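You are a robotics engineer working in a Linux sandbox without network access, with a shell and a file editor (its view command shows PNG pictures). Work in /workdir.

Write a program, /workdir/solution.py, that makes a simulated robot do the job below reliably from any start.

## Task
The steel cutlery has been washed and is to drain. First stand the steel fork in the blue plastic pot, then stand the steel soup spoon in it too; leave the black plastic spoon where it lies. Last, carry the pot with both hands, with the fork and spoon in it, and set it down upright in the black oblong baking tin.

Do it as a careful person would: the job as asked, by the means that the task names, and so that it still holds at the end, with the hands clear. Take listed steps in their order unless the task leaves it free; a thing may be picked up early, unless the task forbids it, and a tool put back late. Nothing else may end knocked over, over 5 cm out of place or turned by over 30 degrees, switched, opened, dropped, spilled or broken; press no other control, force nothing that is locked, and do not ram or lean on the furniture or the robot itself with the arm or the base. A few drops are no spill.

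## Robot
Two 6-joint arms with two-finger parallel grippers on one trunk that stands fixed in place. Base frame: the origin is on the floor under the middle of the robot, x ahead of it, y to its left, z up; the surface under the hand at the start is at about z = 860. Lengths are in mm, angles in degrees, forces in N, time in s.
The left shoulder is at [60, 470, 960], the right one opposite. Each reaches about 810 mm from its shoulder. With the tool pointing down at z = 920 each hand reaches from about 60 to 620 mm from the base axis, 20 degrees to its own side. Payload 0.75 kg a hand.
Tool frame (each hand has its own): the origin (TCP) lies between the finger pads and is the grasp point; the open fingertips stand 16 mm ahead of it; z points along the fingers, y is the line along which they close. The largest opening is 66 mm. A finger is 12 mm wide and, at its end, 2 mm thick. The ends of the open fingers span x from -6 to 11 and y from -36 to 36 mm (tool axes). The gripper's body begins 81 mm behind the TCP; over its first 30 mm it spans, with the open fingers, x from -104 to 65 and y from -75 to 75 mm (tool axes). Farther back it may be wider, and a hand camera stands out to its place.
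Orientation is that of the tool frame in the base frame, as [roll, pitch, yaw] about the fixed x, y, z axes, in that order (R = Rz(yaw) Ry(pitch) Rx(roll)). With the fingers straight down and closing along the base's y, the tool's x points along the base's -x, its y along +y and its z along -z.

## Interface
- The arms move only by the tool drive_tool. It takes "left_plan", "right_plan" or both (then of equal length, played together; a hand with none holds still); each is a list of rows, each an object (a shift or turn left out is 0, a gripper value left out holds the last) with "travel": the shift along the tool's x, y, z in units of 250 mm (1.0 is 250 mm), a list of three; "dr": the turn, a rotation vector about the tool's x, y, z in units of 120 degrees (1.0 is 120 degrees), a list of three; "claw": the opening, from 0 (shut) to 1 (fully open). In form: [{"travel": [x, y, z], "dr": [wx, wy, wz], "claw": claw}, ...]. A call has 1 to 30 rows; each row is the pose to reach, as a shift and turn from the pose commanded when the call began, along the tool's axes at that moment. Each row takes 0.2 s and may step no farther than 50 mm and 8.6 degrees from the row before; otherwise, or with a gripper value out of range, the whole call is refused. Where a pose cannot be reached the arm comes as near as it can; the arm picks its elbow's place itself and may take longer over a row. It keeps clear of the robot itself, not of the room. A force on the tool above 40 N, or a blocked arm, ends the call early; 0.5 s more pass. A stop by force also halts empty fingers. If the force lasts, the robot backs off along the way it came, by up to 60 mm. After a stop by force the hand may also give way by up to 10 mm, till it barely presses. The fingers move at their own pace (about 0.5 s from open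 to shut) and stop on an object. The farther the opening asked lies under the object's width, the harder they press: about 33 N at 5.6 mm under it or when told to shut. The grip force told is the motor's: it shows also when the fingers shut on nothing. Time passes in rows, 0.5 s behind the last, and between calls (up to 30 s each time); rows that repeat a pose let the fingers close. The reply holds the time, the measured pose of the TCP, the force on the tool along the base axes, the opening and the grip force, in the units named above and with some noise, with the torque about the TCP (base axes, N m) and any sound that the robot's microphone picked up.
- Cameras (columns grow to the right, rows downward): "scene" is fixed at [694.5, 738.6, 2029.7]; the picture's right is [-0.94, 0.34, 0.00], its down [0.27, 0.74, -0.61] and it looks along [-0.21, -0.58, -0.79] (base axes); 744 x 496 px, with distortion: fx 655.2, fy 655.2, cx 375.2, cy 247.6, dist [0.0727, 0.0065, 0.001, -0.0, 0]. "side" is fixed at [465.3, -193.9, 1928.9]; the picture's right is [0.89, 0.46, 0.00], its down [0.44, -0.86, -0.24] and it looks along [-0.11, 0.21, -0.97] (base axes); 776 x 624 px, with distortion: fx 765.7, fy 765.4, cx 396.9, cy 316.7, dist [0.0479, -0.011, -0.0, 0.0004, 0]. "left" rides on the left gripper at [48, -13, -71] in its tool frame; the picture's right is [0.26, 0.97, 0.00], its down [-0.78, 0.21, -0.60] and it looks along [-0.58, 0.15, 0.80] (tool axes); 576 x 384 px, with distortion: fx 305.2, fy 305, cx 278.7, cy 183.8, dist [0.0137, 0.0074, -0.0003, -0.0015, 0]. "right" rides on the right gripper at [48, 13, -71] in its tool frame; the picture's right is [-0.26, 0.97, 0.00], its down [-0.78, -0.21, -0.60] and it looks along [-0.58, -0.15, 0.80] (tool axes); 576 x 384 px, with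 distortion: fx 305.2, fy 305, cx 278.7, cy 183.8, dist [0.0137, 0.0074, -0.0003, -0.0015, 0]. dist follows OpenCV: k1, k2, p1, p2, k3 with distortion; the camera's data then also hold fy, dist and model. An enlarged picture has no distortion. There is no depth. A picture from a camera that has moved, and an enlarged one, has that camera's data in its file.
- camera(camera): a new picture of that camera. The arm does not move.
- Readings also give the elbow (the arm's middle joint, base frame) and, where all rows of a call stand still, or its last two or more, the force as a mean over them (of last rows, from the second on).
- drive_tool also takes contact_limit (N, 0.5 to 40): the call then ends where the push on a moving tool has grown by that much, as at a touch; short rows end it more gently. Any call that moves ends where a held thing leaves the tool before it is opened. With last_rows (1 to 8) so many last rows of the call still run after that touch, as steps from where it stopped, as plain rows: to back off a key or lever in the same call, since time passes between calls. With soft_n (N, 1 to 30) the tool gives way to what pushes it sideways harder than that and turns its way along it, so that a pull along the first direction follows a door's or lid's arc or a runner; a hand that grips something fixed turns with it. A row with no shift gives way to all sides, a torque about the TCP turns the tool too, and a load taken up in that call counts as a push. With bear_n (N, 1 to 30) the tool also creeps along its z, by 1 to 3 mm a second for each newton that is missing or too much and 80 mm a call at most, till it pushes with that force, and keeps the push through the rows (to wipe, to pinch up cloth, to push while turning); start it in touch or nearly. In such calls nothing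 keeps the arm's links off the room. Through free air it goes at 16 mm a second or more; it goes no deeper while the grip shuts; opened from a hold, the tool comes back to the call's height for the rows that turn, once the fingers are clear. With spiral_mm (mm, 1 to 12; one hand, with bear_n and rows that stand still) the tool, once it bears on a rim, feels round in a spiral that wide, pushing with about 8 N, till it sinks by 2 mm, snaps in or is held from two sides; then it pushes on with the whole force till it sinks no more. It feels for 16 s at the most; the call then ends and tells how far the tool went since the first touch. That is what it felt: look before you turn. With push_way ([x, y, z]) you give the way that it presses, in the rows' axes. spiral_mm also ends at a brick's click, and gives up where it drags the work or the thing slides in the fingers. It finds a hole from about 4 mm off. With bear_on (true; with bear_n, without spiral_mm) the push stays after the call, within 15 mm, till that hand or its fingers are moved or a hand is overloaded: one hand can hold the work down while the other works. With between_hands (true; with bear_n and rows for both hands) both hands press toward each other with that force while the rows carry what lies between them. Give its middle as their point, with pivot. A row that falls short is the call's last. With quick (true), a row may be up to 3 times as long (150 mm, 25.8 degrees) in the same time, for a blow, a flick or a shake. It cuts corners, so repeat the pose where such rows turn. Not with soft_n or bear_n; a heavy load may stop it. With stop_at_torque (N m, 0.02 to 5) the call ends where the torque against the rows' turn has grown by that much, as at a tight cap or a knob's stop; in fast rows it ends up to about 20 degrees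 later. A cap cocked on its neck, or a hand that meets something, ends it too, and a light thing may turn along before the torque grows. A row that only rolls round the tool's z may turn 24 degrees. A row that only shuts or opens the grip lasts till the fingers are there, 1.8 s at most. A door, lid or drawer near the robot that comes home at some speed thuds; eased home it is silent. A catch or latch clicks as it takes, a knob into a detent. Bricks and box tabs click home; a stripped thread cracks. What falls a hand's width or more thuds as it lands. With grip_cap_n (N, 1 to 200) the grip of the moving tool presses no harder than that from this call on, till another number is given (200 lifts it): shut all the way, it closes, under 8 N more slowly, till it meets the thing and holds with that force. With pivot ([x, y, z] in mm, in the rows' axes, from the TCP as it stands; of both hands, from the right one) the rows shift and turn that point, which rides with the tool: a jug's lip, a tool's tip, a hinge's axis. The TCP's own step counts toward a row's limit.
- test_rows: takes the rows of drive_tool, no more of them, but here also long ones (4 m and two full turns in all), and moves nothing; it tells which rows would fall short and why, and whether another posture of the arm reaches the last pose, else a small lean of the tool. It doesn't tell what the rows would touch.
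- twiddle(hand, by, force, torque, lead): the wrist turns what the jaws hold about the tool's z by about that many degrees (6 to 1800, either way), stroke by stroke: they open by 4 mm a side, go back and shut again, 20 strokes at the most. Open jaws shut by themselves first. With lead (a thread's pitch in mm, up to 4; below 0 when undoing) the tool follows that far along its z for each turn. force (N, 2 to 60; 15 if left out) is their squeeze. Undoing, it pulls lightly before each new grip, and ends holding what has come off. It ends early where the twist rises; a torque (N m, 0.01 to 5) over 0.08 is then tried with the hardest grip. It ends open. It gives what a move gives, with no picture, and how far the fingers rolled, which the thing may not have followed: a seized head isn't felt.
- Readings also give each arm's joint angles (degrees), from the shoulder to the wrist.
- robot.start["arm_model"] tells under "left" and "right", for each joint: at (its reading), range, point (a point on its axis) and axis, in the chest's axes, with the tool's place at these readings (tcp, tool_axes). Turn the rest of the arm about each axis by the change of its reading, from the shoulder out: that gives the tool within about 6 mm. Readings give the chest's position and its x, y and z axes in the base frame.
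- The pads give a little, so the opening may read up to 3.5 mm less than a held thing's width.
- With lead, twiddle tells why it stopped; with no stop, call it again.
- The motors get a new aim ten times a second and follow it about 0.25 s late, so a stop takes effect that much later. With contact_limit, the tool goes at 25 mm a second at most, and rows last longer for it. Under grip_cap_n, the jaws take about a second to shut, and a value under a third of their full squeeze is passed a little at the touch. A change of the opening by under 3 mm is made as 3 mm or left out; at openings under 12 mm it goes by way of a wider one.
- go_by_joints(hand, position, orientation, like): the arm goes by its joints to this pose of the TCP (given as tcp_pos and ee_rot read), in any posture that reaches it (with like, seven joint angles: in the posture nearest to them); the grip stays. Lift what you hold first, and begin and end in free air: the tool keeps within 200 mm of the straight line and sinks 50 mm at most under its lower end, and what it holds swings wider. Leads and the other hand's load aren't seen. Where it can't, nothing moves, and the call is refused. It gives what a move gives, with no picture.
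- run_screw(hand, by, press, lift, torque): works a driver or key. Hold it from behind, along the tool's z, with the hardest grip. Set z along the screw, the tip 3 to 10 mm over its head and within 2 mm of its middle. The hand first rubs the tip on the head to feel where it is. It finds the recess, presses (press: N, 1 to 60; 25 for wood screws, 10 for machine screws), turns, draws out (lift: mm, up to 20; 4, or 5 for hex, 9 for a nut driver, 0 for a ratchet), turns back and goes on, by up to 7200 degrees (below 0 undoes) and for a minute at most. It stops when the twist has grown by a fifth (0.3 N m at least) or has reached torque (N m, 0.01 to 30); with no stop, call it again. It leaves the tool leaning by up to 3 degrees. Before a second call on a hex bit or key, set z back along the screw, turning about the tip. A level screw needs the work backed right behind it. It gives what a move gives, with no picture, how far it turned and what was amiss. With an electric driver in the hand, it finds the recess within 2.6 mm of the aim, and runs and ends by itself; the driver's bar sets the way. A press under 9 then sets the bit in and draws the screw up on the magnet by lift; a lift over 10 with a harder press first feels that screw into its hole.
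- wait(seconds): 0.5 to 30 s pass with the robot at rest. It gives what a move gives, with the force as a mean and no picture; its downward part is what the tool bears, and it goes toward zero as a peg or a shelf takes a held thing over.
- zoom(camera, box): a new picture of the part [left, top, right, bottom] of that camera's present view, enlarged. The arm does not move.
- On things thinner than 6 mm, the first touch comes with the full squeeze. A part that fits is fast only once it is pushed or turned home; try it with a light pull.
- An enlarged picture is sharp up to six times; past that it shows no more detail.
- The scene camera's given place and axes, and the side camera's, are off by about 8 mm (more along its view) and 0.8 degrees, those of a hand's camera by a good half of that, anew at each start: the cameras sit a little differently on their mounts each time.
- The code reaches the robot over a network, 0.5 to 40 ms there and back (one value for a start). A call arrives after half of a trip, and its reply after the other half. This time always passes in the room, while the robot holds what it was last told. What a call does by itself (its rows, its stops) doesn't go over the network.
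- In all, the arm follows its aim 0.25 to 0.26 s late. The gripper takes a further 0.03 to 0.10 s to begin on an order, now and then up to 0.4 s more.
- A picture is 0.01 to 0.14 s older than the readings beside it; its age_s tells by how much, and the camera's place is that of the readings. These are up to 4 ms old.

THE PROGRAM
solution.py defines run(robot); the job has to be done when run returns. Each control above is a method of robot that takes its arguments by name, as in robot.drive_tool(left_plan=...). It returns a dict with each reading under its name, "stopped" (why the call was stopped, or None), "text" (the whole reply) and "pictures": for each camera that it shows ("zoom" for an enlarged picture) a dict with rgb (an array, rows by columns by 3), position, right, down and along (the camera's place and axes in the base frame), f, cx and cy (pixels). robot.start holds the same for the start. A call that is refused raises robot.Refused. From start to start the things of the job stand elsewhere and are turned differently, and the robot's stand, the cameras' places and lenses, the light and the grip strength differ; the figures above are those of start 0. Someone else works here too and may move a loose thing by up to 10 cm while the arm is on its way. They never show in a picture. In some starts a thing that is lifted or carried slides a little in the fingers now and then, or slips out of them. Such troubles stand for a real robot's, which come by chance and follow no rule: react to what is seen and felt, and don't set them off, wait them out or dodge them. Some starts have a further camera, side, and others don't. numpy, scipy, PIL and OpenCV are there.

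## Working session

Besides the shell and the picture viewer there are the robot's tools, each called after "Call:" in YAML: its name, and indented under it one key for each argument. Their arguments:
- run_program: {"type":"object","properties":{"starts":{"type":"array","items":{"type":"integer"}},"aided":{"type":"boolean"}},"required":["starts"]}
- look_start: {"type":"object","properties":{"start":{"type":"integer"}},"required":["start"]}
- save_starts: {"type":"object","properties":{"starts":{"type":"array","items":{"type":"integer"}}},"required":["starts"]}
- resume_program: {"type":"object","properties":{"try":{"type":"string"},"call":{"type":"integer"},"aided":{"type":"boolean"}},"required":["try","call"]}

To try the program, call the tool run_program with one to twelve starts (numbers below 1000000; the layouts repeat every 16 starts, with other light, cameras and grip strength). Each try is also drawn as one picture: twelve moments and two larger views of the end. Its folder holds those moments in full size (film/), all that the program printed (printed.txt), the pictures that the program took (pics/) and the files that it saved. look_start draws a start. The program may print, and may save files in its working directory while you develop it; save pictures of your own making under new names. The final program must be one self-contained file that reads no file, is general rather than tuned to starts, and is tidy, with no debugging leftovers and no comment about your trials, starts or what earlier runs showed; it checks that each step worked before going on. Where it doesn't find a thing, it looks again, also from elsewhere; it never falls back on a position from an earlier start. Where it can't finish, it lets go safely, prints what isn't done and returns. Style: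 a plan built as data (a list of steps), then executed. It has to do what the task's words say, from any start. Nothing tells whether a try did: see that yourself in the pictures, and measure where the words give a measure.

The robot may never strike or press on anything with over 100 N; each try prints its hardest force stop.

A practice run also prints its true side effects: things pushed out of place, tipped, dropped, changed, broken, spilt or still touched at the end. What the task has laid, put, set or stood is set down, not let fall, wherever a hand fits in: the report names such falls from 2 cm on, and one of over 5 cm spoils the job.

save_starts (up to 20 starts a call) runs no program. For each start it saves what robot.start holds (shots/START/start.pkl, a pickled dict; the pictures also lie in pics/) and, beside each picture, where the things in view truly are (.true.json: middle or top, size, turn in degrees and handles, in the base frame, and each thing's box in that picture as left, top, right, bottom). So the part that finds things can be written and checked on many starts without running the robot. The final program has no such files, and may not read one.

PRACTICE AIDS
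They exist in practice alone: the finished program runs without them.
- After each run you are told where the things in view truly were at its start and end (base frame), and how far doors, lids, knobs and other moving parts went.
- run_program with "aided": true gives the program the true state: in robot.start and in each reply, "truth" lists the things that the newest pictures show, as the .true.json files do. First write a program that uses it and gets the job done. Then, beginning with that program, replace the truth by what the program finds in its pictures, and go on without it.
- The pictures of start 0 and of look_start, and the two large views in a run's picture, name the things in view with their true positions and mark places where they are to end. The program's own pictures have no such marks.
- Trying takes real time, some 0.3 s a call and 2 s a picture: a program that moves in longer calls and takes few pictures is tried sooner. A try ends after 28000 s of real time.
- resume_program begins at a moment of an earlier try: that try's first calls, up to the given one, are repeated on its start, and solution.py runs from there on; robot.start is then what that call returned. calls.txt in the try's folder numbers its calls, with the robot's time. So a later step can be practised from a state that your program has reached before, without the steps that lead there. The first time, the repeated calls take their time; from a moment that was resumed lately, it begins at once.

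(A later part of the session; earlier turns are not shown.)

```bash
cd /workdir && cat src/a_head.py src/b_vision.py
```

```text
"""Stand the steel fork and the steel soup spoon in the blue pot, then carry the pot
with both hands into the baking tin.

The fixed cameras tell roughly where things are.  Every touch is then aimed with the
hand's own camera, because only that shares the errors of the arm's readings.
Lengths are in mm, angles in degrees, forces in N.
"""
from collections import Counter
from copy import copy
from dataclasses import dataclass, field, replace
from itertools import product
from typing import Callable

import cv2
import numpy as np
from scipy.fft import irfft2, rfft2
from scipy.optimize import least_squares
from scipy.spatial import ConvexHull, cKDTree
from scipy.spatial.transform import Rotation

COUNTER_Z = 860.0
WORK_AREA = (150.0, 780.0, -480.0, 520.0)      # x from, x to, y from, y to
HANDS = ("left", "right")
UP = np.array([0.0, 0.0, 1.0])

PIECE_LENGTH = 190.0
PIECE_TOP = 5.0                                # a lying handle's upper face over the counter
POT_HEIGHT = 115.0
POT_FLOOR = 7.0
POT_PROFILE = ((0.0, 39.8), (23.0, 43.0), (46.0, 45.3), (69.0, 46.8), (92.0, 47.7), (115.0, 47.5))
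POT_RADIUS = 48.0
TIN_HALF = np.array([150.0, 120.0])
TIN_HEIGHT = 35.0
FINGERTIP = 16.0                               # ahead of the TCP
FULL_GAP = 66.0


class Setback(Exception):
    """A step did not work out as planned; it may be tried again."""


# ---------------------------------------------------------------- geometry

def turn(*rotvec):
    return Rotation.from_rotvec(np.radians(rotvec)).as_matrix()


def turn_of(matrix):
    return np.degrees(Rotation.from_matrix(matrix).as_rotvec())


def level(heading):
    """The level unit vector with this heading."""
    return np.array([np.cos(np.radians(heading)), np.sin(np.radians(heading)), 0.0])


def heading_of(vector):
    return float(np.degrees(np.arctan2(vector[1], vector[0])))


def wrapped(angle):
    return (angle + 180.0) % 360.0 - 180.0


def norm(vector, axis=-1):
    return np.linalg.norm(vector, axis=axis)


@dataclass
class Pose:
    at: np.ndarray
    axes: np.ndarray = field(default_factory=lambda: np.eye(3))

    def place(self, points):
        return np.asarray(points, float) @ self.axes.T + self.at

    def then(self, other):
        return Pose(self.place(other.at), self.axes @ other.axes)

    def inverse(self):
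        return Pose(-self.at @ self.axes, self.axes.T)

    def shifted(self, shift):
        return Pose(self.at + shift, self.axes)

    def toward(self, other, share):
        swing = turn(*turn_of(other.axes @ self.axes.T) * share)
        return Pose(self.at + (other.at - self.at) * share, swing @ self.axes)

    @property
    def heading(self):
        return heading_of(self.axes[:, 0])

    @property
    def tilt(self):
        return float(np.degrees(np.arccos(np.clip(self.axes[2, 2], -1.0, 1.0))))


def on_counter(x, y, heading=0.0, height=0.0):
    return Pose(np.array([x, y, COUNTER_Z + height]), turn(0, 0, heading))


def ring(radius, height, count=36):
    angles = np.linspace(0, 2 * np.pi, count, endpoint=False)
    return np.stack([radius * np.cos(angles), radius * np.sin(angles), np.full(count, height)], 1)


def rounded_box(half, corner, height):
    circle = ring(corner, height, 24) @ turn(0, 0, 7.5).T
    return circle + np.sign(circle) * [*(half - corner), 0.0]


def mirrored(side):
    """A closed flat outline, anticlockwise, from the half of it that has y > 0."""
    side = np.asarray(side, float)
    return np.pad(np.vstack([side * [1, -1], side[::-1]]), ((0, 0), (0, 1)))


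def bowl(middle, length, width):
    angles = np.radians(np.linspace(168, 6, 14))
    return list(zip(middle + length * np.cos(angles), width * np.sin(angles)))


# A piece of cutlery has its origin at the end of its handle and its x toward its head.
HANDLE = [(0, 5.0), (2.5, 7.3), (38, 7.3), (134, 3.2)]
OUTLINES = {
    "fork": mirrored(HANDLE + [(150.5, 12.3), (159, 12.3), (190, 11.3)]),
    "spoon": mirrored(HANDLE + bowl(162, 28, 19.2)),
}
# The pot and the tin have their origin in the middle of their foot.
POT_BODY = np.vstack([ring(radius, height) for height, radius in POT_PROFILE])
TIN_BODY = np.vstack([rounded_box(TIN_HALF, 25.0, TIN_HEIGHT), rounded_box(TIN_HALF - 4, 21.0, 2.0)])
# Sections through a finger, from its tip back: x from, x to, y from and y to (both beyond the pad), z.
FINGER_SECTIONS = ((-2.2, 8.4, 0.0, 0.2, 16.0), (-12.5, 14.4, 2.7, 13.6, -14.0), (-27.0, 23.0, 6.4, 32.0, -55.0))


def finger_body(side, gap):
    return np.array([(x, side * (0.518 * gap + y), z) for *spans, z in FINGER_SECTIONS
                     for x in spans[:2] for y in spans[2:]])

# ---------------------------------------------------------------- vision

class View:
    """A picture together with the geometry of its camera."""

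    def __init__(self, picture):
        self.rgb = np.asarray(picture["rgb"], np.float32)
        self.eye = np.array(picture["position"], float)
        self.axes = np.array([picture["right"], picture["down"], picture["along"]], float)
        self.focal = np.array([picture["f"], picture.get("fy", picture["f"])], float)
        self.middle = np.array([picture["cx"], picture["cy"]], float)
        self.dist = np.array(picture.get("dist", np.zeros(5)), float)
        self.clear = np.ones(self.rgb.shape[:2], np.float32)
        self.logs = np.log(cv2.GaussianBlur(self.rgb, (0, 0), 0.7) + 10.0)

    def project(self, points):
        local = (np.asarray(points, float) - self.eye) @ self.axes.T
        flat = np.clip(local[..., :2] / np.maximum(local[..., 2:], 1.0), -4.0, 4.0)
        x, y = flat[..., 0], flat[..., 1]
        k1, k2, p1, p2, k3 = self.dist
        r2 = np.minimum(x * x + y * y, 2.0)
        gain = 1 + r2 * (k1 + r2 * (k2 + r2 * k3))
        bent = np.stack([x * gain + 2 * p1 * x * y + p2 * (r2 + 2 * x * x),
                         y * gain + 2 * p2 * x * y + p1 * (r2 + 2 * y * y)], -1)
        return bent * self.focal + self.middle

    def at_height(self, pixel, z):
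        """Where the ray of a pixel meets the level plane at z."""
        flat = cv2.undistortPoints(np.array([[(pixel - self.middle) / self.focal]]), np.eye(3), self.dist)
        ray = np.append(flat.ravel(), 1.0) @ self.axes
        return self.eye + ray * (z - self.eye[2]) / ray[2]

    def scale_at(self, point):
        """Pixels to a millimetre at this point."""
        return self.focal[0] / max((point - self.eye) @ self.axes[2], 30.0)

    def silhouette(self, points):
        mask = np.zeros(self.clear.shape, np.uint8)
        cv2.fillConvexPoly(mask, cv2.convexHull(np.round(self.project(points)).astype(np.int32)), 1)
        return mask

    def hide(self, points, margin):
        """Leave out of account what a convex body covers, and so many pixels round it."""
        size = 2 * int(margin) + 1
        self.clear[cv2.dilate(self.silhouette(points), np.ones((size, size), np.uint8)) > 0] = 0.0

    def without(self, bodies, margin):
        twin = copy(self)
        twin.clear = self.clear.copy()
        for points in bodies:
            twin.hide(points, margin)
        return twin


def sample(image, pixels):
    pixels = np.asarray(pixels, np.float32)
    return cv2.remap(image, pixels[..., 0], pixels[..., 1], cv2.INTER_LINEAR)


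def is_blue(rgb):
    red, green, blue = np.moveaxis(rgb, -1, 0)
    return (blue > 1.45 * red + 12) & (green > 0.3 * blue) & (blue > 0.95 * green) & (blue > 40)


def is_orange(rgb):
    red, green, blue = np.moveaxis(rgb, -1, 0)
    return (red > 70) & (green < 0.84 * red) & (green > 0.42 * red) & (blue < 0.88 * green)


# How much an edge looks like that of a thing, from the logarithms of the colours on its two sides.

def pot_edge(inside, outside):
    step = inside - outside
    bluer = (step[..., 2] - step[..., 0]) * (outside[..., 2] - outside[..., 0] < 0.45)
    return np.clip(bluer, 0.0, None) * (inside[..., 2] > inside[..., 0] - 0.05)


def dark_edge(inside, outside):
    return np.clip(outside.max(-1) - inside.max(-1), 0.0, None) * (inside.max(-1) < 4.95)


def steel_edge(inside, outside):
    step = inside - outside
    on_orange = outside[..., 0] - outside[..., 1] > 0.14
    return np.where(on_orange, np.clip(4.0 * (step[..., 1] - step[..., 0]), 0.0, None), 0.4 * norm(step))


def border_points(view, pose, corners, count):
    """Points spread along a closed outline, in the thing's axes, each with a second one a little on."""
    ends = np.roll(corners, -1, 0)
    lengths = np.sqrt(norm(view.project(pose.place(ends)) - view.project(pose.place(corners)))
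                      * norm(ends - corners))
    reached = np.cumsum(lengths)
    marks = (np.arange(count) + 0.5) / count * reached[-1]
    edge = np.searchsorted(reached, marks)
    along = (ends - corners)[edge]
    points = ends[edge] - along * ((reached[edge] - marks) / lengths[edge])[:, None]
    return points, points + along / norm(along)[:, None] * 0.1


def body_border(body, count=160):
    def border(view, pose):
        return border_points(view, pose, body[ConvexHull(view.project(pose.place(body))).vertices], count)
    return border


def piece_border(kind):
    def border(view, pose):
        corners = OUTLINES[kind]
        if (view.eye - pose.at) @ pose.axes[:, 2] > 0:
            corners = corners[::-1]
        return border_points(view, pose, corners, 220)
    return border


def edge_profiles(view, pose, border, edge, reach):
    """The strength of the edge at each pixel step across a thing's border."""
    points, onward = border(view, pose)
    pixels = view.project(pose.place(points))
    along = view.project(pose.place(onward)) - pixels
    outward = along[:, ::-1] * [1, -1] / (norm(along)[:, None] + 1e-9)
    steps = np.arange(-reach - 2, reach + 3)
    lines = pixels[:, None] + steps[:, None] * outward[:, None]
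    colours, clear = sample(view.logs, lines), sample(view.clear, lines) > 0.99
    strength = edge(colours[:, :-4], colours[:, 4:]) + edge(colours[:, 1:-3], colours[:, 3:-1])
    clear = clear[:, :-4] & clear[:, 4:]
    return points, pixels, outward, strength * clear, clear[:, reach]


@dataclass
class Fit:
    pose: Pose
    seen: float          # the share of the border that is in clear view
    support: float       # the share of that where the picture has its edge

    def good(self, seen=0.35, support=0.6):
        return self.seen >= seen and self.support >= support


def best_of(fits, **least):
    """The pose of the best supported fit that is good, or None."""
    fit = max((fit for fit in fits if fit.good(**least)), key=lambda fit: fit.support * fit.seen, default=None)
    return fit and fit.pose


def fit_outline(view, guess, border, edge, spread, reaches, pivot=(0.0, 0.0, 0.0)):
    """Fit a thing's border to the edges in a picture.

    spread: how far it may be from the guess, along and about its own axes at the pivot.
    reaches: how far to seek the edges in each round, in mm.
    """
    spread, pivot = np.array(spread, float), np.array(pivot, float)

    def posed(change):
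        swing = turn(*change[3:] * spread[3:])
        return guess.then(Pose(pivot + change[:3] * spread[:3] - swing @ pivot, swing))

    change = np.zeros(6)
    scale = view.scale_at(guess.place(pivot))
    for reach_mm in reaches:
        reach = max(int(round(reach_mm * scale)), 3)
        points, pixels, outward, strength, clear = edge_profiles(view, posed(change), border, edge, reach)
        steps = np.arange(-reach, reach + 1)
        best = np.argmax(strength / (1 + (steps / reach) ** 2), 1)
        found = strength[np.arange(len(best)), best] > 0.3
        if found.sum() < 12:
            return Fit(guess, float(clear.mean()), 0.0)
        weights = strength[found] ** 2 * (np.abs(np.arange(len(steps)) - best[found, None]) <= 1)
        targets = pixels[found] + outward[found] * (weights @ steps / weights.sum(1))[:, None]

        def misses(change):
            gaps = view.project(posed(change).place(points[found])) - targets
            return (gaps * outward[found]).sum(1)

        def costs(change, slack=max(reach / 4, 1.0)):
            miss = misses(change) / slack
            return np.append(0.8 * np.sign(miss) * np.sqrt(np.log1p(miss * miss)), change)

        change = least_squares(costs, change, max_nfev=15).x
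    close = np.abs(misses(change)) < max(1.6, 0.9 * scale)
    return Fit(posed(change), float(clear.mean()), float((close & clear[found]).sum() / max(clear.sum(), 1)))


class Overhead:
    """What a view shows of a level plane, as a map with x down its rows and y along its columns."""

    def __init__(self, view, area, height, pitch):
        self.corner, self.pitch, self.height = np.array(area[::2]), pitch, height
        x, y = np.meshgrid(np.arange(*area[:2], pitch), np.arange(*area[2:], pitch), indexing="ij")
        pixels = view.project(np.stack([x, y, np.full_like(x, COUNTER_Z + height)], -1))
        self.rgb = sample(cv2.GaussianBlur(view.rgb, (0, 0), 0.7), pixels)
        self.clear = (sample(view.clear, pixels) > 0.99) & ~is_blue(self.rgb)

    def classes(self):
        """Maps of what is steel and of what is black: 1 where it is, -1 where it isn't, 0 where unknown."""
        logs = np.log(self.rgb + 8.0)
        tones = np.dstack([logs[..., 1] - logs[..., 0], logs[..., 1]])
        bare = counter = is_orange(self.rgb) & self.clear
        if counter.sum() < 100:
            return np.zeros(bare.shape, np.float32), np.zeros(bare.shape, np.float32)
        for width in (25.0, 12.0, 8.0):
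            weight = bare.astype(np.float32)[..., None]
            total = cv2.GaussianBlur(np.dstack([tones * weight, weight]), (0, 0), width / self.pitch)
            usual = (total[..., :2] + 1e-3 * np.median(tones[counter], 0)) / (total[..., 2:] + 1e-3)
            paler, brighter = np.moveaxis(tones - usual, -1, 0)
            bare = counter & (paler < 0.04)
        dark = np.clip((-0.62 - brighter) / 0.25, 0.0, 1.0)
        steel = np.clip((paler - 0.03) / 0.05, 0.0, 1.0) * (1 - dark)
        return tuple(((2 * share - 1) * self.clear).astype(np.float32) for share in (steel, dark))

    def search(self, evidence, outline, band, headings, keep=3):
        """The best places of a flat outline: evidence in a band within it and none in a band around."""
        middle = (outline.max(0) + outline.min(0)) / 2
        half = int((norm(outline - middle).max() + band) / self.pitch) + 2
        shape = [cv2.getOptimalDFTSize(size + half + 1) for size in np.maximum(evidence.shape, half)]
        spectrum = rfft2(evidence, shape)
        best = np.full(evidence.shape, -1.0, np.float32)
        best_heading = np.zeros(evidence.shape, np.float32)
        for heading in headings:
            corners = ((outline - middle) @ turn(0, 0, heading).T)[:, 1::-1] / self.pitch + half
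            inside = np.zeros((2 * half + 1,) * 2, np.uint8)
            cv2.fillPoly(inside, [np.round(corners * 16).astype(np.int32)], 1, shift=4)
            within, around = (part * (cv2.distanceTransform(part, cv2.DIST_L2, 3) * self.pitch < band)
                              for part in (inside, 1 - inside))
            kernel = (within / within.sum() - around / around.sum()).astype(np.float32) / 2
            score = irfft2(spectrum * rfft2(kernel[::-1, ::-1], shape), shape)
            score = score[half:half + best.shape[0], half:half + best.shape[1]]
            best_heading[score > best] = heading
            best = np.maximum(best, score)
        places = []
        for _ in range(keep):
            cell = np.unravel_index(best.argmax(), best.shape)
            centre = on_counter(*self.corner + np.array(cell) * self.pitch, best_heading[cell], self.height)
            places.append((float(best[cell]), centre.then(Pose(-middle * [1, 1, 0]))))
            cv2.circle(best, (int(cell[1]), int(cell[0])), int(45 / self.pitch), -1.0, -1)
        return places


def area_round(point, half):
    return point[0] - half, point[0] + half, point[1] - half, point[1] + half


def middle_of(piece):
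    return piece.place([PIECE_LENGTH / 2, 0, 0])


def reversed_piece(piece):
    return piece.then(Pose(np.array([PIECE_LENGTH, 0.0, 0.0]), turn(0, 0, 180)))


def spot_pot(view, area=WORK_AREA):
    """Roughly where the pot stands: the blue patch over the counter that is nearest to its size."""
    mask = cv2.morphologyEx((is_blue(view.rgb) * view.clear).astype(np.uint8), cv2.MORPH_CLOSE,
                            np.ones((7, 7), np.uint8))
    count, _, stats, centres = cv2.connectedComponentsWithStats(mask)
    places = []
    for size, centre in zip(stats[1:, cv2.CC_STAT_AREA], centres[1:]):
        x, y, _ = view.at_height(centre, COUNTER_Z + 0.58 * POT_HEIGHT)
        if size > 80 and area[0] < x < area[1] and area[2] < y < area[3]:
            pot = on_counter(x, y)
            share = size / max((view.silhouette(pot.place(POT_BODY)) * view.clear).sum(), 1)
            places.append((min(share, 1 / share), pot))
    share, pot = max(places, key=lambda place: place[0], default=(0.0, None))
    return pot if share > 0.3 else None


def fit_pot(view, guess, spread=(30, 30, 0.3, 0.1, 0.1, 0.01), reaches=(20, 12, 6, 3, 2)):
    return fit_outline(view, guess, body_border(POT_BODY), pot_edge, spread, reaches, (0, 0, POT_HEIGHT / 2))


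def pot_near(view, guess):
    """The pot as a hand camera shows it near a guess, though the fingers hide much of it; or None."""
    worth = (2.0 * is_blue(view.rgb) - 1.0) * view.clear
    for pitch in (14.0, 5.0):
        guess = max((guess.shifted([pitch * x, pitch * y, 0.0]) for x, y in product(range(-3, 4), repeat=2)),
                    key=lambda pot: worth[view.silhouette(pot.place(POT_BODY)) > 0].sum() - norm(pot.at - guess.at))
    fits = [fit_pot(view, guess.shifted(UP * z), (12, 12, 10, 3, 3, 0.01), (9, 5, 3, 2, 1.5)) for z in (0, -10, 10)]
    return best_of(fits, seen=0.15, support=0.6)


def fit_tin(view, guess, reaches=(14, 8, 4, 3)):
    return fit_outline(view, guess, body_border(TIN_BODY, 240), dark_edge, (20, 20, 1, 0.5, 0.5, 6), reaches)


def find_tin(view):
    """The tin, by its black rim on the counter."""
    overhead = Overhead(view, (WORK_AREA[0], WORK_AREA[1] + 80, *WORK_AREA[2:]), 0.7 * TIN_HEIGHT, 3.0)
    bright = overhead.rgb.max(-1)
    counter = is_orange(overhead.rgb) & (bright > 0.6 * np.percentile(bright, 80))
    evidence = np.where(counter, -1.0, bright < 0.45 * np.percentile(bright, 80)) * overhead.clear
    places = overhead.search(evidence.astype(np.float32), rounded_box(TIN_HALF, 25.0, 0.0), 14.0, range(0, 180, 3))
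    fits = [fit_tin(view, on_counter(*tin.at[:2], tin.heading)) for score, tin in places if score > 0.25]
    return best_of(fits, seen=0.4, support=0.55)


def piece_places(view, kind, area, pitch=1.5):
    """The places that look most like this piece of steel cutlery, best first."""
    overhead = Overhead(view, area, PIECE_TOP, pitch)
    places = overhead.search(overhead.classes()[0], OUTLINES[kind], 9.0, range(0, 360, 3), keep=4)
    return [piece for score, piece in places if score > 0.25]


def fit_piece(view, kind, guess, spread=(15, 15, 6, 2, 2, 8), reaches=(8, 4, 2, 1.5, 1.5), pivot=(60, 0, 0)):
    return fit_outline(view, guess, piece_border(kind), steel_edge, spread, reaches, pivot)


def recognise(view, kind, guess):
    """Fit a piece near the guess; None unless its outline suits better than the other piece's."""
    fits = {name: max((fit_piece(view, name, pose) for pose in (guess, reversed_piece(guess))),
                      key=lambda fit: fit.support) for name in OUTLINES}
    fit = fits[kind]
    return fit.pose if fit.good(0.5, 0.55) and fit.support == max(each.support for each in fits.values()) else None


def clutter_beside(view, piece):
    """Points of other things that lie beside a piece's handle, in the piece's axes."""
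    overhead = Overhead(view, area_round(piece.place([50, 0, 0]), 90.0), PIECE_TOP, 1.5)
    covered = cv2.morphologyEx((np.maximum(*overhead.classes()) > 0).astype(np.uint8), cv2.MORPH_OPEN,
                               np.ones((3, 3), np.uint8))
    points = overhead.corner + np.argwhere(covered) * overhead.pitch
    points = (points - piece.at[:2]) @ turn(0, 0, piece.heading)[:2, :2]
    return points[np.abs(points[:, 1]) > 12.0]


def fit_fingers(view, tool, gap):
    """Where the tool is by the look of its fingertips."""
    def border(view, pose):
        parts = [body_border(finger_body(side, gap)[:8], 240)(view, pose) for side in (-1, 1)]
        points, onward = (np.vstack(part) for part in zip(*parts))
        return points[points[:, 2] > -10], onward[points[:, 2] > -10]

    fits = [fit_outline(view, tool.then(Pose(np.array([x, 0.0, z]))), border, dark_edge, (6, 4, 7, 0.3, 0.3, 0.4),
                        (8, 4, 2, 1, 1), (0, 0, FINGERTIP)) for x, z in ((0, 0), *product((-4, 4), (-7, 7)))]
    return max(fits, key=lambda fit: fit.support)
```

```bash
cd /workdir && cat src/c_arm.py src/z_dev.py
```

```text
# ---------------------------------------------------------------- arms

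def box_points(*spans, pitch=14.0):
    grids = [np.linspace(low, high, int(np.ceil((high - low) / pitch)) + 1) for low, high in spans]
    return np.array(list(product(*grids)))


# The hand without its fingers, in tool axes: rail, carriage, motor, housing and camera.
HAND_BODY = np.vstack([
    box_points((-22, 22), (-76, 76), (-102, -76)),
    box_points((-36, 33), (-40, 40), (-104, -90)),
    box_points((-38, 28), (-28, 28), (-200, -104), pitch=22),
    box_points((-116, -36), (-24, 24), (-142, -103), pitch=18),
    box_points((22, 66), (-23, 23), (-96, -68)),
])
LINK_RADIUS = 48.0
STIFFNESS = np.array([2.8, 5.0, 6.0, 1.5, 2.5, 1.0])       # N m for a degree, shoulder to wrist


def hand_points(gap):
    fingers = [finger_body(side, gap).reshape(-1, 4, 3) for side in (-1, 1)]
    return np.vstack([HAND_BODY] + [np.linspace(a, b, 6).reshape(-1, 3)
                                    for finger in fingers for a, b in zip(finger, finger[1:])])


def about(axis, angle):
    c, s = np.cos(np.radians(angle)), np.sin(np.radians(angle))
    if axis == "z":
        return np.array([[c, -s, 0], [s, c, 0], [0, 0, 1]])
    return np.array([[c, 0, s], [0, 1, 0], [-s, 0, c]])


def pointing(heading, pitch=0.0):
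    """Tool axes with the fingers down and -x toward the heading, then swung toward it by pitch."""
    return about("z", heading) @ about("y", 180.0 - pitch)


class Arm:
    """One arm's kinematics, and what was last asked of it."""

    def __init__(self, hand, start):
        model = start["arm_model"][hand]
        chest = Pose(np.array(start["chest position"]), np.array(start["chest axes"]).T)
        shoulder, elbow, wrist, tcp = chest.place([model["point"][i] for i in (1, 3, 5)] + [model["tcp"]])
        self.hand, self.side = hand, 1.0 if hand == "right" else -1.0
        self.shoulder = shoulder
        self.upper, self.fore, self.tool = norm(elbow - shoulder), norm(wrist - elbow), norm(tcp - wrist)
        self.crank = np.degrees(np.arccos((elbow - shoulder)[2] / self.upper)) - model["at"][1]
        self.limits = np.delete(np.array(model["range"]), 2, 0)
        self.read(start)
        self.forget_aim()
        self.claw = 1.0

    def read(self, reply):
        axes = Rotation.from_euler("xyz", reply[self.hand + "_ee_rot"], degrees=True).as_matrix()
        self.pose = Pose(np.array(reply[self.hand + "_tcp_pos"], float), axes)
        self.joints = np.delete(np.array(reply[self.hand + "_joint angles"], float), 2)
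        self.gap = reply[self.hand + "_finger_gap"]

    def forget_aim(self):
        """After a stop the robot is commanded to where it is."""
        self.command, self.aim = self.pose, self.joints
        self.sense, self.push = np.zeros(6), np.zeros(3)

    def skeleton(self, joints):
        """The elbow, the wrist and the tool's pose."""
        waist = about("z", self.side * joints[0])
        elbow = self.shoulder + waist @ about("y", joints[1] + self.crank)[:, 2] * self.upper
        axes = waist @ about("y", joints[1] + joints[2])
        wrist = elbow + axes[:, 2] * self.fore
        axes = axes @ about("z", self.side * joints[3]) @ about("y", joints[4]) @ about("z", self.side * joints[5])
        return elbow, wrist, Pose(wrist + axes[:, 2] * self.tool, axes)

    def forward(self, joints):
        return self.skeleton(joints)[2]

    def stretch(self, pose):
        return norm(pose.at - pose.axes[:, 2] * self.tool - self.shoulder)

    def inverse(self, pose):
        """The joint angles for a pose, elbow up and wrist bent forward; None where out of reach."""
        way = pose.at - pose.axes[:, 2] * self.tool - self.shoulder
        far = norm(way)
        if not 90.0 < far < self.upper + self.fore - 4.0:
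            return None
        slope = np.arccos(way[2] / far)
        upper = slope - np.arccos((self.upper ** 2 + far ** 2 - self.fore ** 2) / (2 * self.upper * far))
        fore = slope + np.arccos((self.fore ** 2 + far ** 2 - self.upper ** 2) / (2 * self.fore * far))
        waist, upper, fore = heading_of(way), np.degrees(upper) - self.crank, np.degrees(fore)
        rest = (about("z", waist) @ about("y", fore)).T @ pose.axes
        roll, bend, spin = np.degrees([np.arctan2(rest[1, 2], rest[0, 2]), np.arccos(np.clip(rest[2, 2], -1, 1)),
                                       np.arctan2(rest[2, 1], -rest[2, 0])])
        return np.array([self.side * waist, upper, fore - upper, self.side * roll, bend, self.side * spin])

    def leeway(self, poses):
        """The fewest degrees that the joints keep from their limits and from a straight wrist."""
        joints = [self.inverse(pose) for pose in poses]
        if any(each is None for each in joints) or np.abs(np.diff(joints, axis=0)).max(initial=0) > 90:
            return -90.0
        joints = np.array(joints)
        return min((joints - self.limits[:, 0]).min(), (self.limits[:, 1] - joints).min(), joints[:, 4].min() - 7)

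    def lag(self, joints):
        """How far the joints rest from their command: sag by gravity, and friction against the last motion."""
        upper, fore = np.radians([joints[1] + self.crank, joints[1] + joints[2]])
        outward = self.forward(joints).axes[:, 2] @ level(self.side * joints[0])
        load = np.sin(upper) + 0.6 * np.sin(fore) + 0.1 * outward
        sag = np.array([0.0, 0.17 + 1.03 * load, 0.4, 0.0, 0.06, 0.0])
        friction = np.array([0.14, 0.52 + 0.52 * load, 0.37, 0.14, 0.22, 0.1])
        return sag - 0.92 * friction * self.sense

    def command_for(self, joints):
        """The pose to command so that the arm comes to these joint angles, pressing with self.push."""
        self.sense = np.clip(self.sense + (joints - self.aim) / 0.06, -1.0, 1.0)
        self.aim = joints
        offset = -self.lag(joints)
        if self.push.any():
            at = self.forward(joints).at
            levers = np.array([self.forward(joints + step).at - at for step in np.eye(6) * 0.1]) / np.radians(100.0)
            offset += levers @ self.push / STIFFNESS
        return self.forward(np.clip(joints + offset, *self.limits.T))

    def line(self, goal, step):
        """Joint angles along the straight way from the present aim to a pose."""
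        begin = self.forward(self.aim)
        count = int(max(norm(goal.at - begin.at) / step, norm(turn_of(goal.axes @ begin.axes.T)) / 5.0)) + 1
        path = [self.inverse(begin.toward(goal, share)) for share in np.linspace(0, 1, count + 1)[1:]]
        if any(joints is None for joints in path) or np.abs(np.diff([self.aim, *path], axis=0)).max() > 60:
            raise Setback(f"the {self.hand} hand cannot reach that far")
        return path

    def links(self, joints):
        elbow, wrist, _ = self.skeleton(joints)
        return np.vstack([np.linspace(self.shoulder, elbow, 8)[3:], np.linspace(elbow, wrist, 10)])


@dataclass
class Room:
    """What is known to stand in the hands' way."""
    pot: Pose = None
    tin: Pose = None
    standing: dict = field(default_factory=dict)           # kind of piece: the heading of its lean

    def shifted(self, shift):
        return replace(self, pot=self.pot and self.pot.shifted(shift), tin=self.tin and self.tin.shifted(shift))

    def clearance(self, points):
        gaps = [np.full(len(points), 200.0)]
        if self.pot is not None:
            local = points - self.pot.at
            gaps.append(outside(norm(local[:, :2]) - POT_RADIUS, local[:, 2] - POT_HEIGHT))
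            for heading in self.standing.values():
                handle = np.linspace(level(heading) * 40 + UP * POT_HEIGHT, level(heading) * 72 + UP * 178, 5)
                gaps.append(norm(local[:, None] - handle).min(1) - 22.0)
        if self.tin is not None:
            local = self.tin.inverse().place(points)
            gaps.append(outside(*(np.abs(local[:, :2]) - TIN_HALF).T, local[:, 2] - TIN_HEIGHT))
        return np.min(gaps, 0)


def outside(*excesses):
    """The signed distance from a solid, from how far a point lies beyond each of its bounds."""
    excesses = np.stack(excesses, -1)
    return norm(np.maximum(excesses, 0.0)) + np.minimum(excesses.max(-1), 0.0)


class Rig:
    """The robot's two arms and its cameras."""

    def __init__(self, robot):
        self.robot = robot
        self.arms = {hand: Arm(hand, robot.start) for hand in HANDS}
        self.fixed_cameras = [name for name in ("scene", "side") if name in robot.start["pictures"]]
        self.wide = {name: View(robot.start["pictures"][name]) for name in self.fixed_cameras}
        self.mount_errors = {hand: [] for hand in HANDS}
        for hand, arm in self.arms.items():
            self.hand_view(arm, robot.start["pictures"][hand])

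    def other(self, arm):
        return self.arms["left" if arm.hand == "right" else "right"]

    def drive(self, paths, claw=None, hold=1, **options):
        """Play joint paths, one to an arm, together."""
        count = max(len(path) for path in paths.values())
        commands = {}
        for arm, path in paths.items():
            path = np.array([arm.aim, *path])
            marks = np.linspace(0, len(path) - 1, count + 1)
            path = np.array([np.interp(marks, np.arange(len(path)), column) for column in path.T]).T
            first = path[0] + np.clip(path[1] - path[0], -0.13, 0.13)      # takes up the friction
            commands[arm] = [arm.command] + [arm.command_for(joints) for joints in (first, *path[1:])]
            arm.claw = arm.claw if claw is None else float(np.clip(claw, 0.0, 1.0))
        rows = []
        for index in range(count + 1):
            steps = [poses[index].inverse().then(poses[index + 1]) for poses in commands.values()]
            parts = int(max(max(norm(step.at) / 45.0, norm(turn_of(step.axes)) / 8.0) for step in steps)) + 1
            rows += [{arm: poses[index].toward(poses[index + 1], (part + 1) / parts) for arm, poses in commands.items()}
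                     for part in range(parts)]
        rows += rows[-1:] * hold
        for begin in range(0, len(rows), 30):
            self.send(rows[begin:begin + 30], options)

    def send(self, rows, options):
        plans = {}
        for arm in rows[0]:
            steps = [arm.command.inverse().then(row[arm]) for row in rows]
            plans[arm.hand + "_plan"] = [{"travel": (step.at / 250.0).tolist(), "claw": arm.claw,
                                          "dr": (turn_of(step.axes) / 120.0).tolist()} for step in steps]
        reply = self.robot.drive_tool(**plans, **options)
        for arm in self.arms.values():
            arm.read(reply)
        for arm, pose in rows[-1].items():
            arm.command = pose
            if reply["stopped"]:
                arm.forget_aim()
        if reply["stopped"]:
            raise Setback(reply["stopped"])

    def move(self, goals, step=25.0, **options):
        """Go straight to a pose with each of these arms."""
        self.drive({arm: arm.line(goal, step) for arm, goal in goals.items()}, **options)

    def settle(self, goals, step=15.0, within=2.0, **options):
        """Go straight to the poses, and make up for what the readings show to be missing."""
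        self.move(goals, step, **options)
        for _ in range(2):
            misses = {arm: goal.at - arm.pose.at for arm, goal in goals.items()}
            if max(norm(miss) for miss in misses.values()) < within:
                break
            self.move({arm: arm.forward(arm.aim).shifted(np.clip(miss, -6, 6)) for arm, miss in misses.items()})

    def grip(self, arms, claw, **options):
        self.drive({arm: [arm.aim] for arm in arms}, claw=claw, hold=5, **options)

    def lower_to_touch(self, arms, farthest, step=1.5, **options):
        """Go down in small steps till the readings no longer follow; tells whether that happened."""
        heights = [np.mean([arm.pose.at[2] for arm in arms])]
        for _ in range(int(farthest / step)):
            self.move({arm: arm.forward(arm.aim).shifted(-step * UP) for arm in arms}, hold=0, **options)
            heights.append(np.mean([arm.pose.at[2] for arm in arms]))
            if len(heights) > 2 and heights[-3] - heights[-1] < 0.7 * step:
                return True
        return False

    def hover(self, arm, height):
        """Lift off what the hand touches and come down again till it reads this much above it."""
        goal = arm.pose.at[2] + height
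        self.move({arm: arm.forward(arm.aim).shifted((height + 9.0) * UP)}, step=5.0, hold=0)
        for _ in range(10):
            above = arm.pose.at[2] - goal
            if above < 0.3:
                break
            self.move({arm: arm.forward(arm.aim).shifted(-min(0.6 * above + 0.2, 3.0) * UP)}, hold=0)

    def rise(self, arm, height, **options):
        """Go straight up to this height, or as near to it as the joints allow."""
        here = arm.forward(arm.aim)
        poses = [here.shifted(UP * lift) for lift in np.arange(height - here.at[2], 0.0, -15.0)]
        goal = next((pose for pose in poses if arm.leeway([pose]) > 3.0 and arm.stretch(pose) < 580.0), None)
        if goal is not None:
            self.move({arm: goal}, **options)

    def path_clearance(self, arm, path, room, load=()):
        """The least distance of the arm, its hand and its load from the room and from the other arm."""
        other = self.other(arm)
        bodies = ((cKDTree(other.forward(other.aim).place(hand_points(FULL_GAP))), 10.0),
                  (cKDTree(other.links(other.aim)), LINK_RADIUS + 10.0))
        shape = np.vstack([hand_points(arm.gap), *load])
        hand = np.vstack([arm.forward(joints).place(shape) for joints in path])
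        links = np.vstack([arm.links(joints) for joints in path])
        gaps = []
        for points, radius in ((hand, 0.0), (links, LINK_RADIUS)):
            gaps += [room.clearance(points).min() - radius, points[:, 2].min() - COUNTER_Z - radius]
            gaps += [tree.query(points, distance_upper_bound=200.0)[0].min() - girth - radius for tree, girth in bodies]
        return min(gaps)

    def route(self, arm, begin, end, room, load=()):
        """A path through joint space, arched as high as it needs to be, and its clearance."""
        span = np.abs(end - begin)
        count = int(max(span[:3].max() / 3.0, span[3:].sum() / 7.0, 3))
        shares = (1 - np.cos(np.linspace(0, np.pi, int(1.3 * count) + 1)))[:, None] / 2
        wanted = min(self.path_clearance(arm, [begin, end], room, load) - 3.0, 40.0)
        routes = []
        for arch in (0.0, 8.0, 16.0, 26.0):
            path = begin + (end - begin) * shares - arch * np.sqrt(np.sin(np.pi * shares).clip(0)) * np.eye(6)[1]
            path = np.clip(path, *(arm.limits + [2.0, -2.0]).T)
            routes.append((self.path_clearance(arm, path[::2], room, load), path[1:]))
            if routes[-1][0] >= wanted:
                break
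        return max(routes, key=lambda route: route[0])

    def travel(self, arm, goal, room, load=(), **options):
        """Go through free air to a pose, however the wrist has to turn for it."""
        end = arm.inverse(goal)
        if end is None:
            raise Setback(f"the {arm.hand} hand cannot reach that far")
        clearance, path = self.route(arm, arm.aim, end, room, load)
        if clearance < min(8.0, self.path_clearance(arm, [arm.aim], room, load) - 3.0):
            raise Setback(f"no clear way for the {arm.hand} hand")
        self.drive({arm: path}, **options)

    def anchor(self, arm):
        """Give the present command again as an absolute pose, so that no error stays in the relative ones."""
        angles = Rotation.from_matrix(arm.command.axes).as_euler("xyz", degrees=True)
        arm.read(self.robot.go_by_joints(hand=arm.hand, position=arm.command.at.tolist(), orientation=angles.tolist(),
                                         like=np.insert(arm.aim, 2, 0.0).tolist()))

    def look(self, camera):
        picture = self.robot.camera(camera=camera)["pictures"][camera]
        return self.hand_view(self.arms[camera], picture) if camera in HANDS else View(picture)

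    def look_closely(self, camera, points):
        """An enlarged picture of these points from a fixed camera; None if they are out of its view."""
        wide = self.wide[camera]
        pixels, size = wide.project(points), wide.clear.shape[::-1]
        low, high = np.clip([pixels.min(0), pixels.max(0)], 0, size).astype(int)
        if (high - low).min() < 20:
            return None
        return View(self.robot.zoom(camera=camera, box=[*low.tolist(), *high.tolist()])["pictures"]["zoom"])

    def hand_view(self, arm, picture):
        """A hand camera's view, set right by where it shows the fingertips, with the fingers left out."""
        view, errors = View(picture), self.mount_errors[arm.hand]
        if arm.gap > 30.0 and len(errors) < 5:
            fit = fit_fingers(view, arm.pose, arm.gap)
            if fit.good(0.9, 0.93):
                errors.append(arm.pose.inverse().then(fit.pose).place([0, 0, FINGERTIP]) - [0, 0, FINGERTIP])
        if errors:
            view.eye -= arm.pose.axes @ np.median(errors, 0)
        for side in (-1, 1):
            view.hide(arm.pose.place(finger_body(side, arm.gap)), 6 if errors else 16)
        return view


# ================================================================ DEV ONLY
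import pickle as _pickle, traceback as _tb, sys as _sys
np.set_printoptions(precision=1, suppress=True, linewidth=200)
_real_run = run
_N = [0]
def _fmt(v):
    if isinstance(v, Pose): return f"<{v.at} h{v.heading:.0f} t{v.tilt:.1f}>"
    if isinstance(v, Fit): return f"Fit({_fmt(v.pose)} seen {v.seen:.2f} sup {v.support:.2f})"
    if isinstance(v, Grasp): return f"Grasp({v.arm.hand} s{v.along} a{v.pitch})"
    if isinstance(v, Arm): return v.hand
    if isinstance(v, dict): return '{' + ', '.join(f"{_fmt(k)}: {_fmt(x)}" for k, x in v.items()) + '}'
    if isinstance(v, (tuple, list)): return '(' + ', '.join(_fmt(x) for x in v) + ')'
    if isinstance(v, float): return f"{v:.2f}"
    return str(v)[:60]
def _trace(name):
    f = globals()[name]
    def g(*a, **k):
        r = f(*a, **k)
        extra = ''
        if name == 'best_of':
            extra = _sys._getframe(1).f_code.co_name + ' ' + ' '.join(f"{x.seen:.2f}/{x.support:.2f}" for x in a[0])
        print(f"   [{_N[0]}] {name} {extra} {[x for x in a if isinstance(x, str)]} -> {_fmt(r)}")
        return r
    globals()[name] = g
for _n in ('best_of', 'recognise', 'survey', 'choose_grasp', 'choose_headings'): _trace(_n)
_send = Rig.send
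def _send2(self, rows, options):
    try: _send(self, rows, options)
    finally:
        f = _sys._getframe(2)
        names = []
        while f and f.f_code.co_name != 'attempt': names.append(f.f_code.co_name); f = f.f_back
        for arm in rows[0]:
            r = self.robot.last; aim = arm.forward(arm.aim)
            print(f"[{_N[0]}] t={r['time']} {'<'.join(names[:3])} {arm.hand[0]} n={len(rows)} p={arm.pose.at} d={arm.pose.at - aim.at} dR={turn_of(arm.pose.axes @ aim.axes.T)} F={r[arm.hand + '_contact_force']} gap={arm.gap} g={r[arm.hand + '_gripper_force']}" + (' ' + str(r.get('sound')) if r.get('sound') else ''))
Rig.send = _send2
_attempt = attempt
def attempt(job, says, act, *a):
    print('==', says); _attempt(job, says, act, *a)
class _Proxy:
    def __init__(s, robot): s.r = robot; s.start = robot.start; s.Refused = robot.Refused; s.log = []; s.last = robot.start; s.truth = {}
    def __getattr__(s, name):
        def call(**k):
            _N[0] += 1
            try: r = getattr(s.r, name)(**k)
            except s.Refused as e:
                s.log.append((name, k, str(e))); raise
            s.log.append((name, k, r)); s.last = r
            if r.get('stopped'): print('STOP', r['text'][:400].replace('\n', ' | '))
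            if 'heard' in r['text'] or 'sound' in r['text']: print('SOUND', [l for l in r['text'].split('\n') if 'heard' in l or 'sound' in l])
            if name in ('camera', 'zoom'):
                for t in r.get('truth') or []:
                    v = (t['centre'], t['yaw'], t['tilt'])
                    if s.truth.get(t['name']) != v and t['name'] in ('fork', 'soup spoon', 'salad spoon', 'cutlery pot', 'pie tin'):
                        s.truth[t['name']] = v; print(f"      TRUTH [{_N[0]}] {t['name']} {v} {t['foot_top_z']}")
            return r
        return call
def run(robot):
    p = _Proxy(robot)
    try: _real_run(p)
    except Exception: _tb.print_exc(file=_sys.stdout)
    if not getattr(robot, 'replay', False): _pickle.dump((p.start, p.log), open('log.pkl', 'wb'))
```

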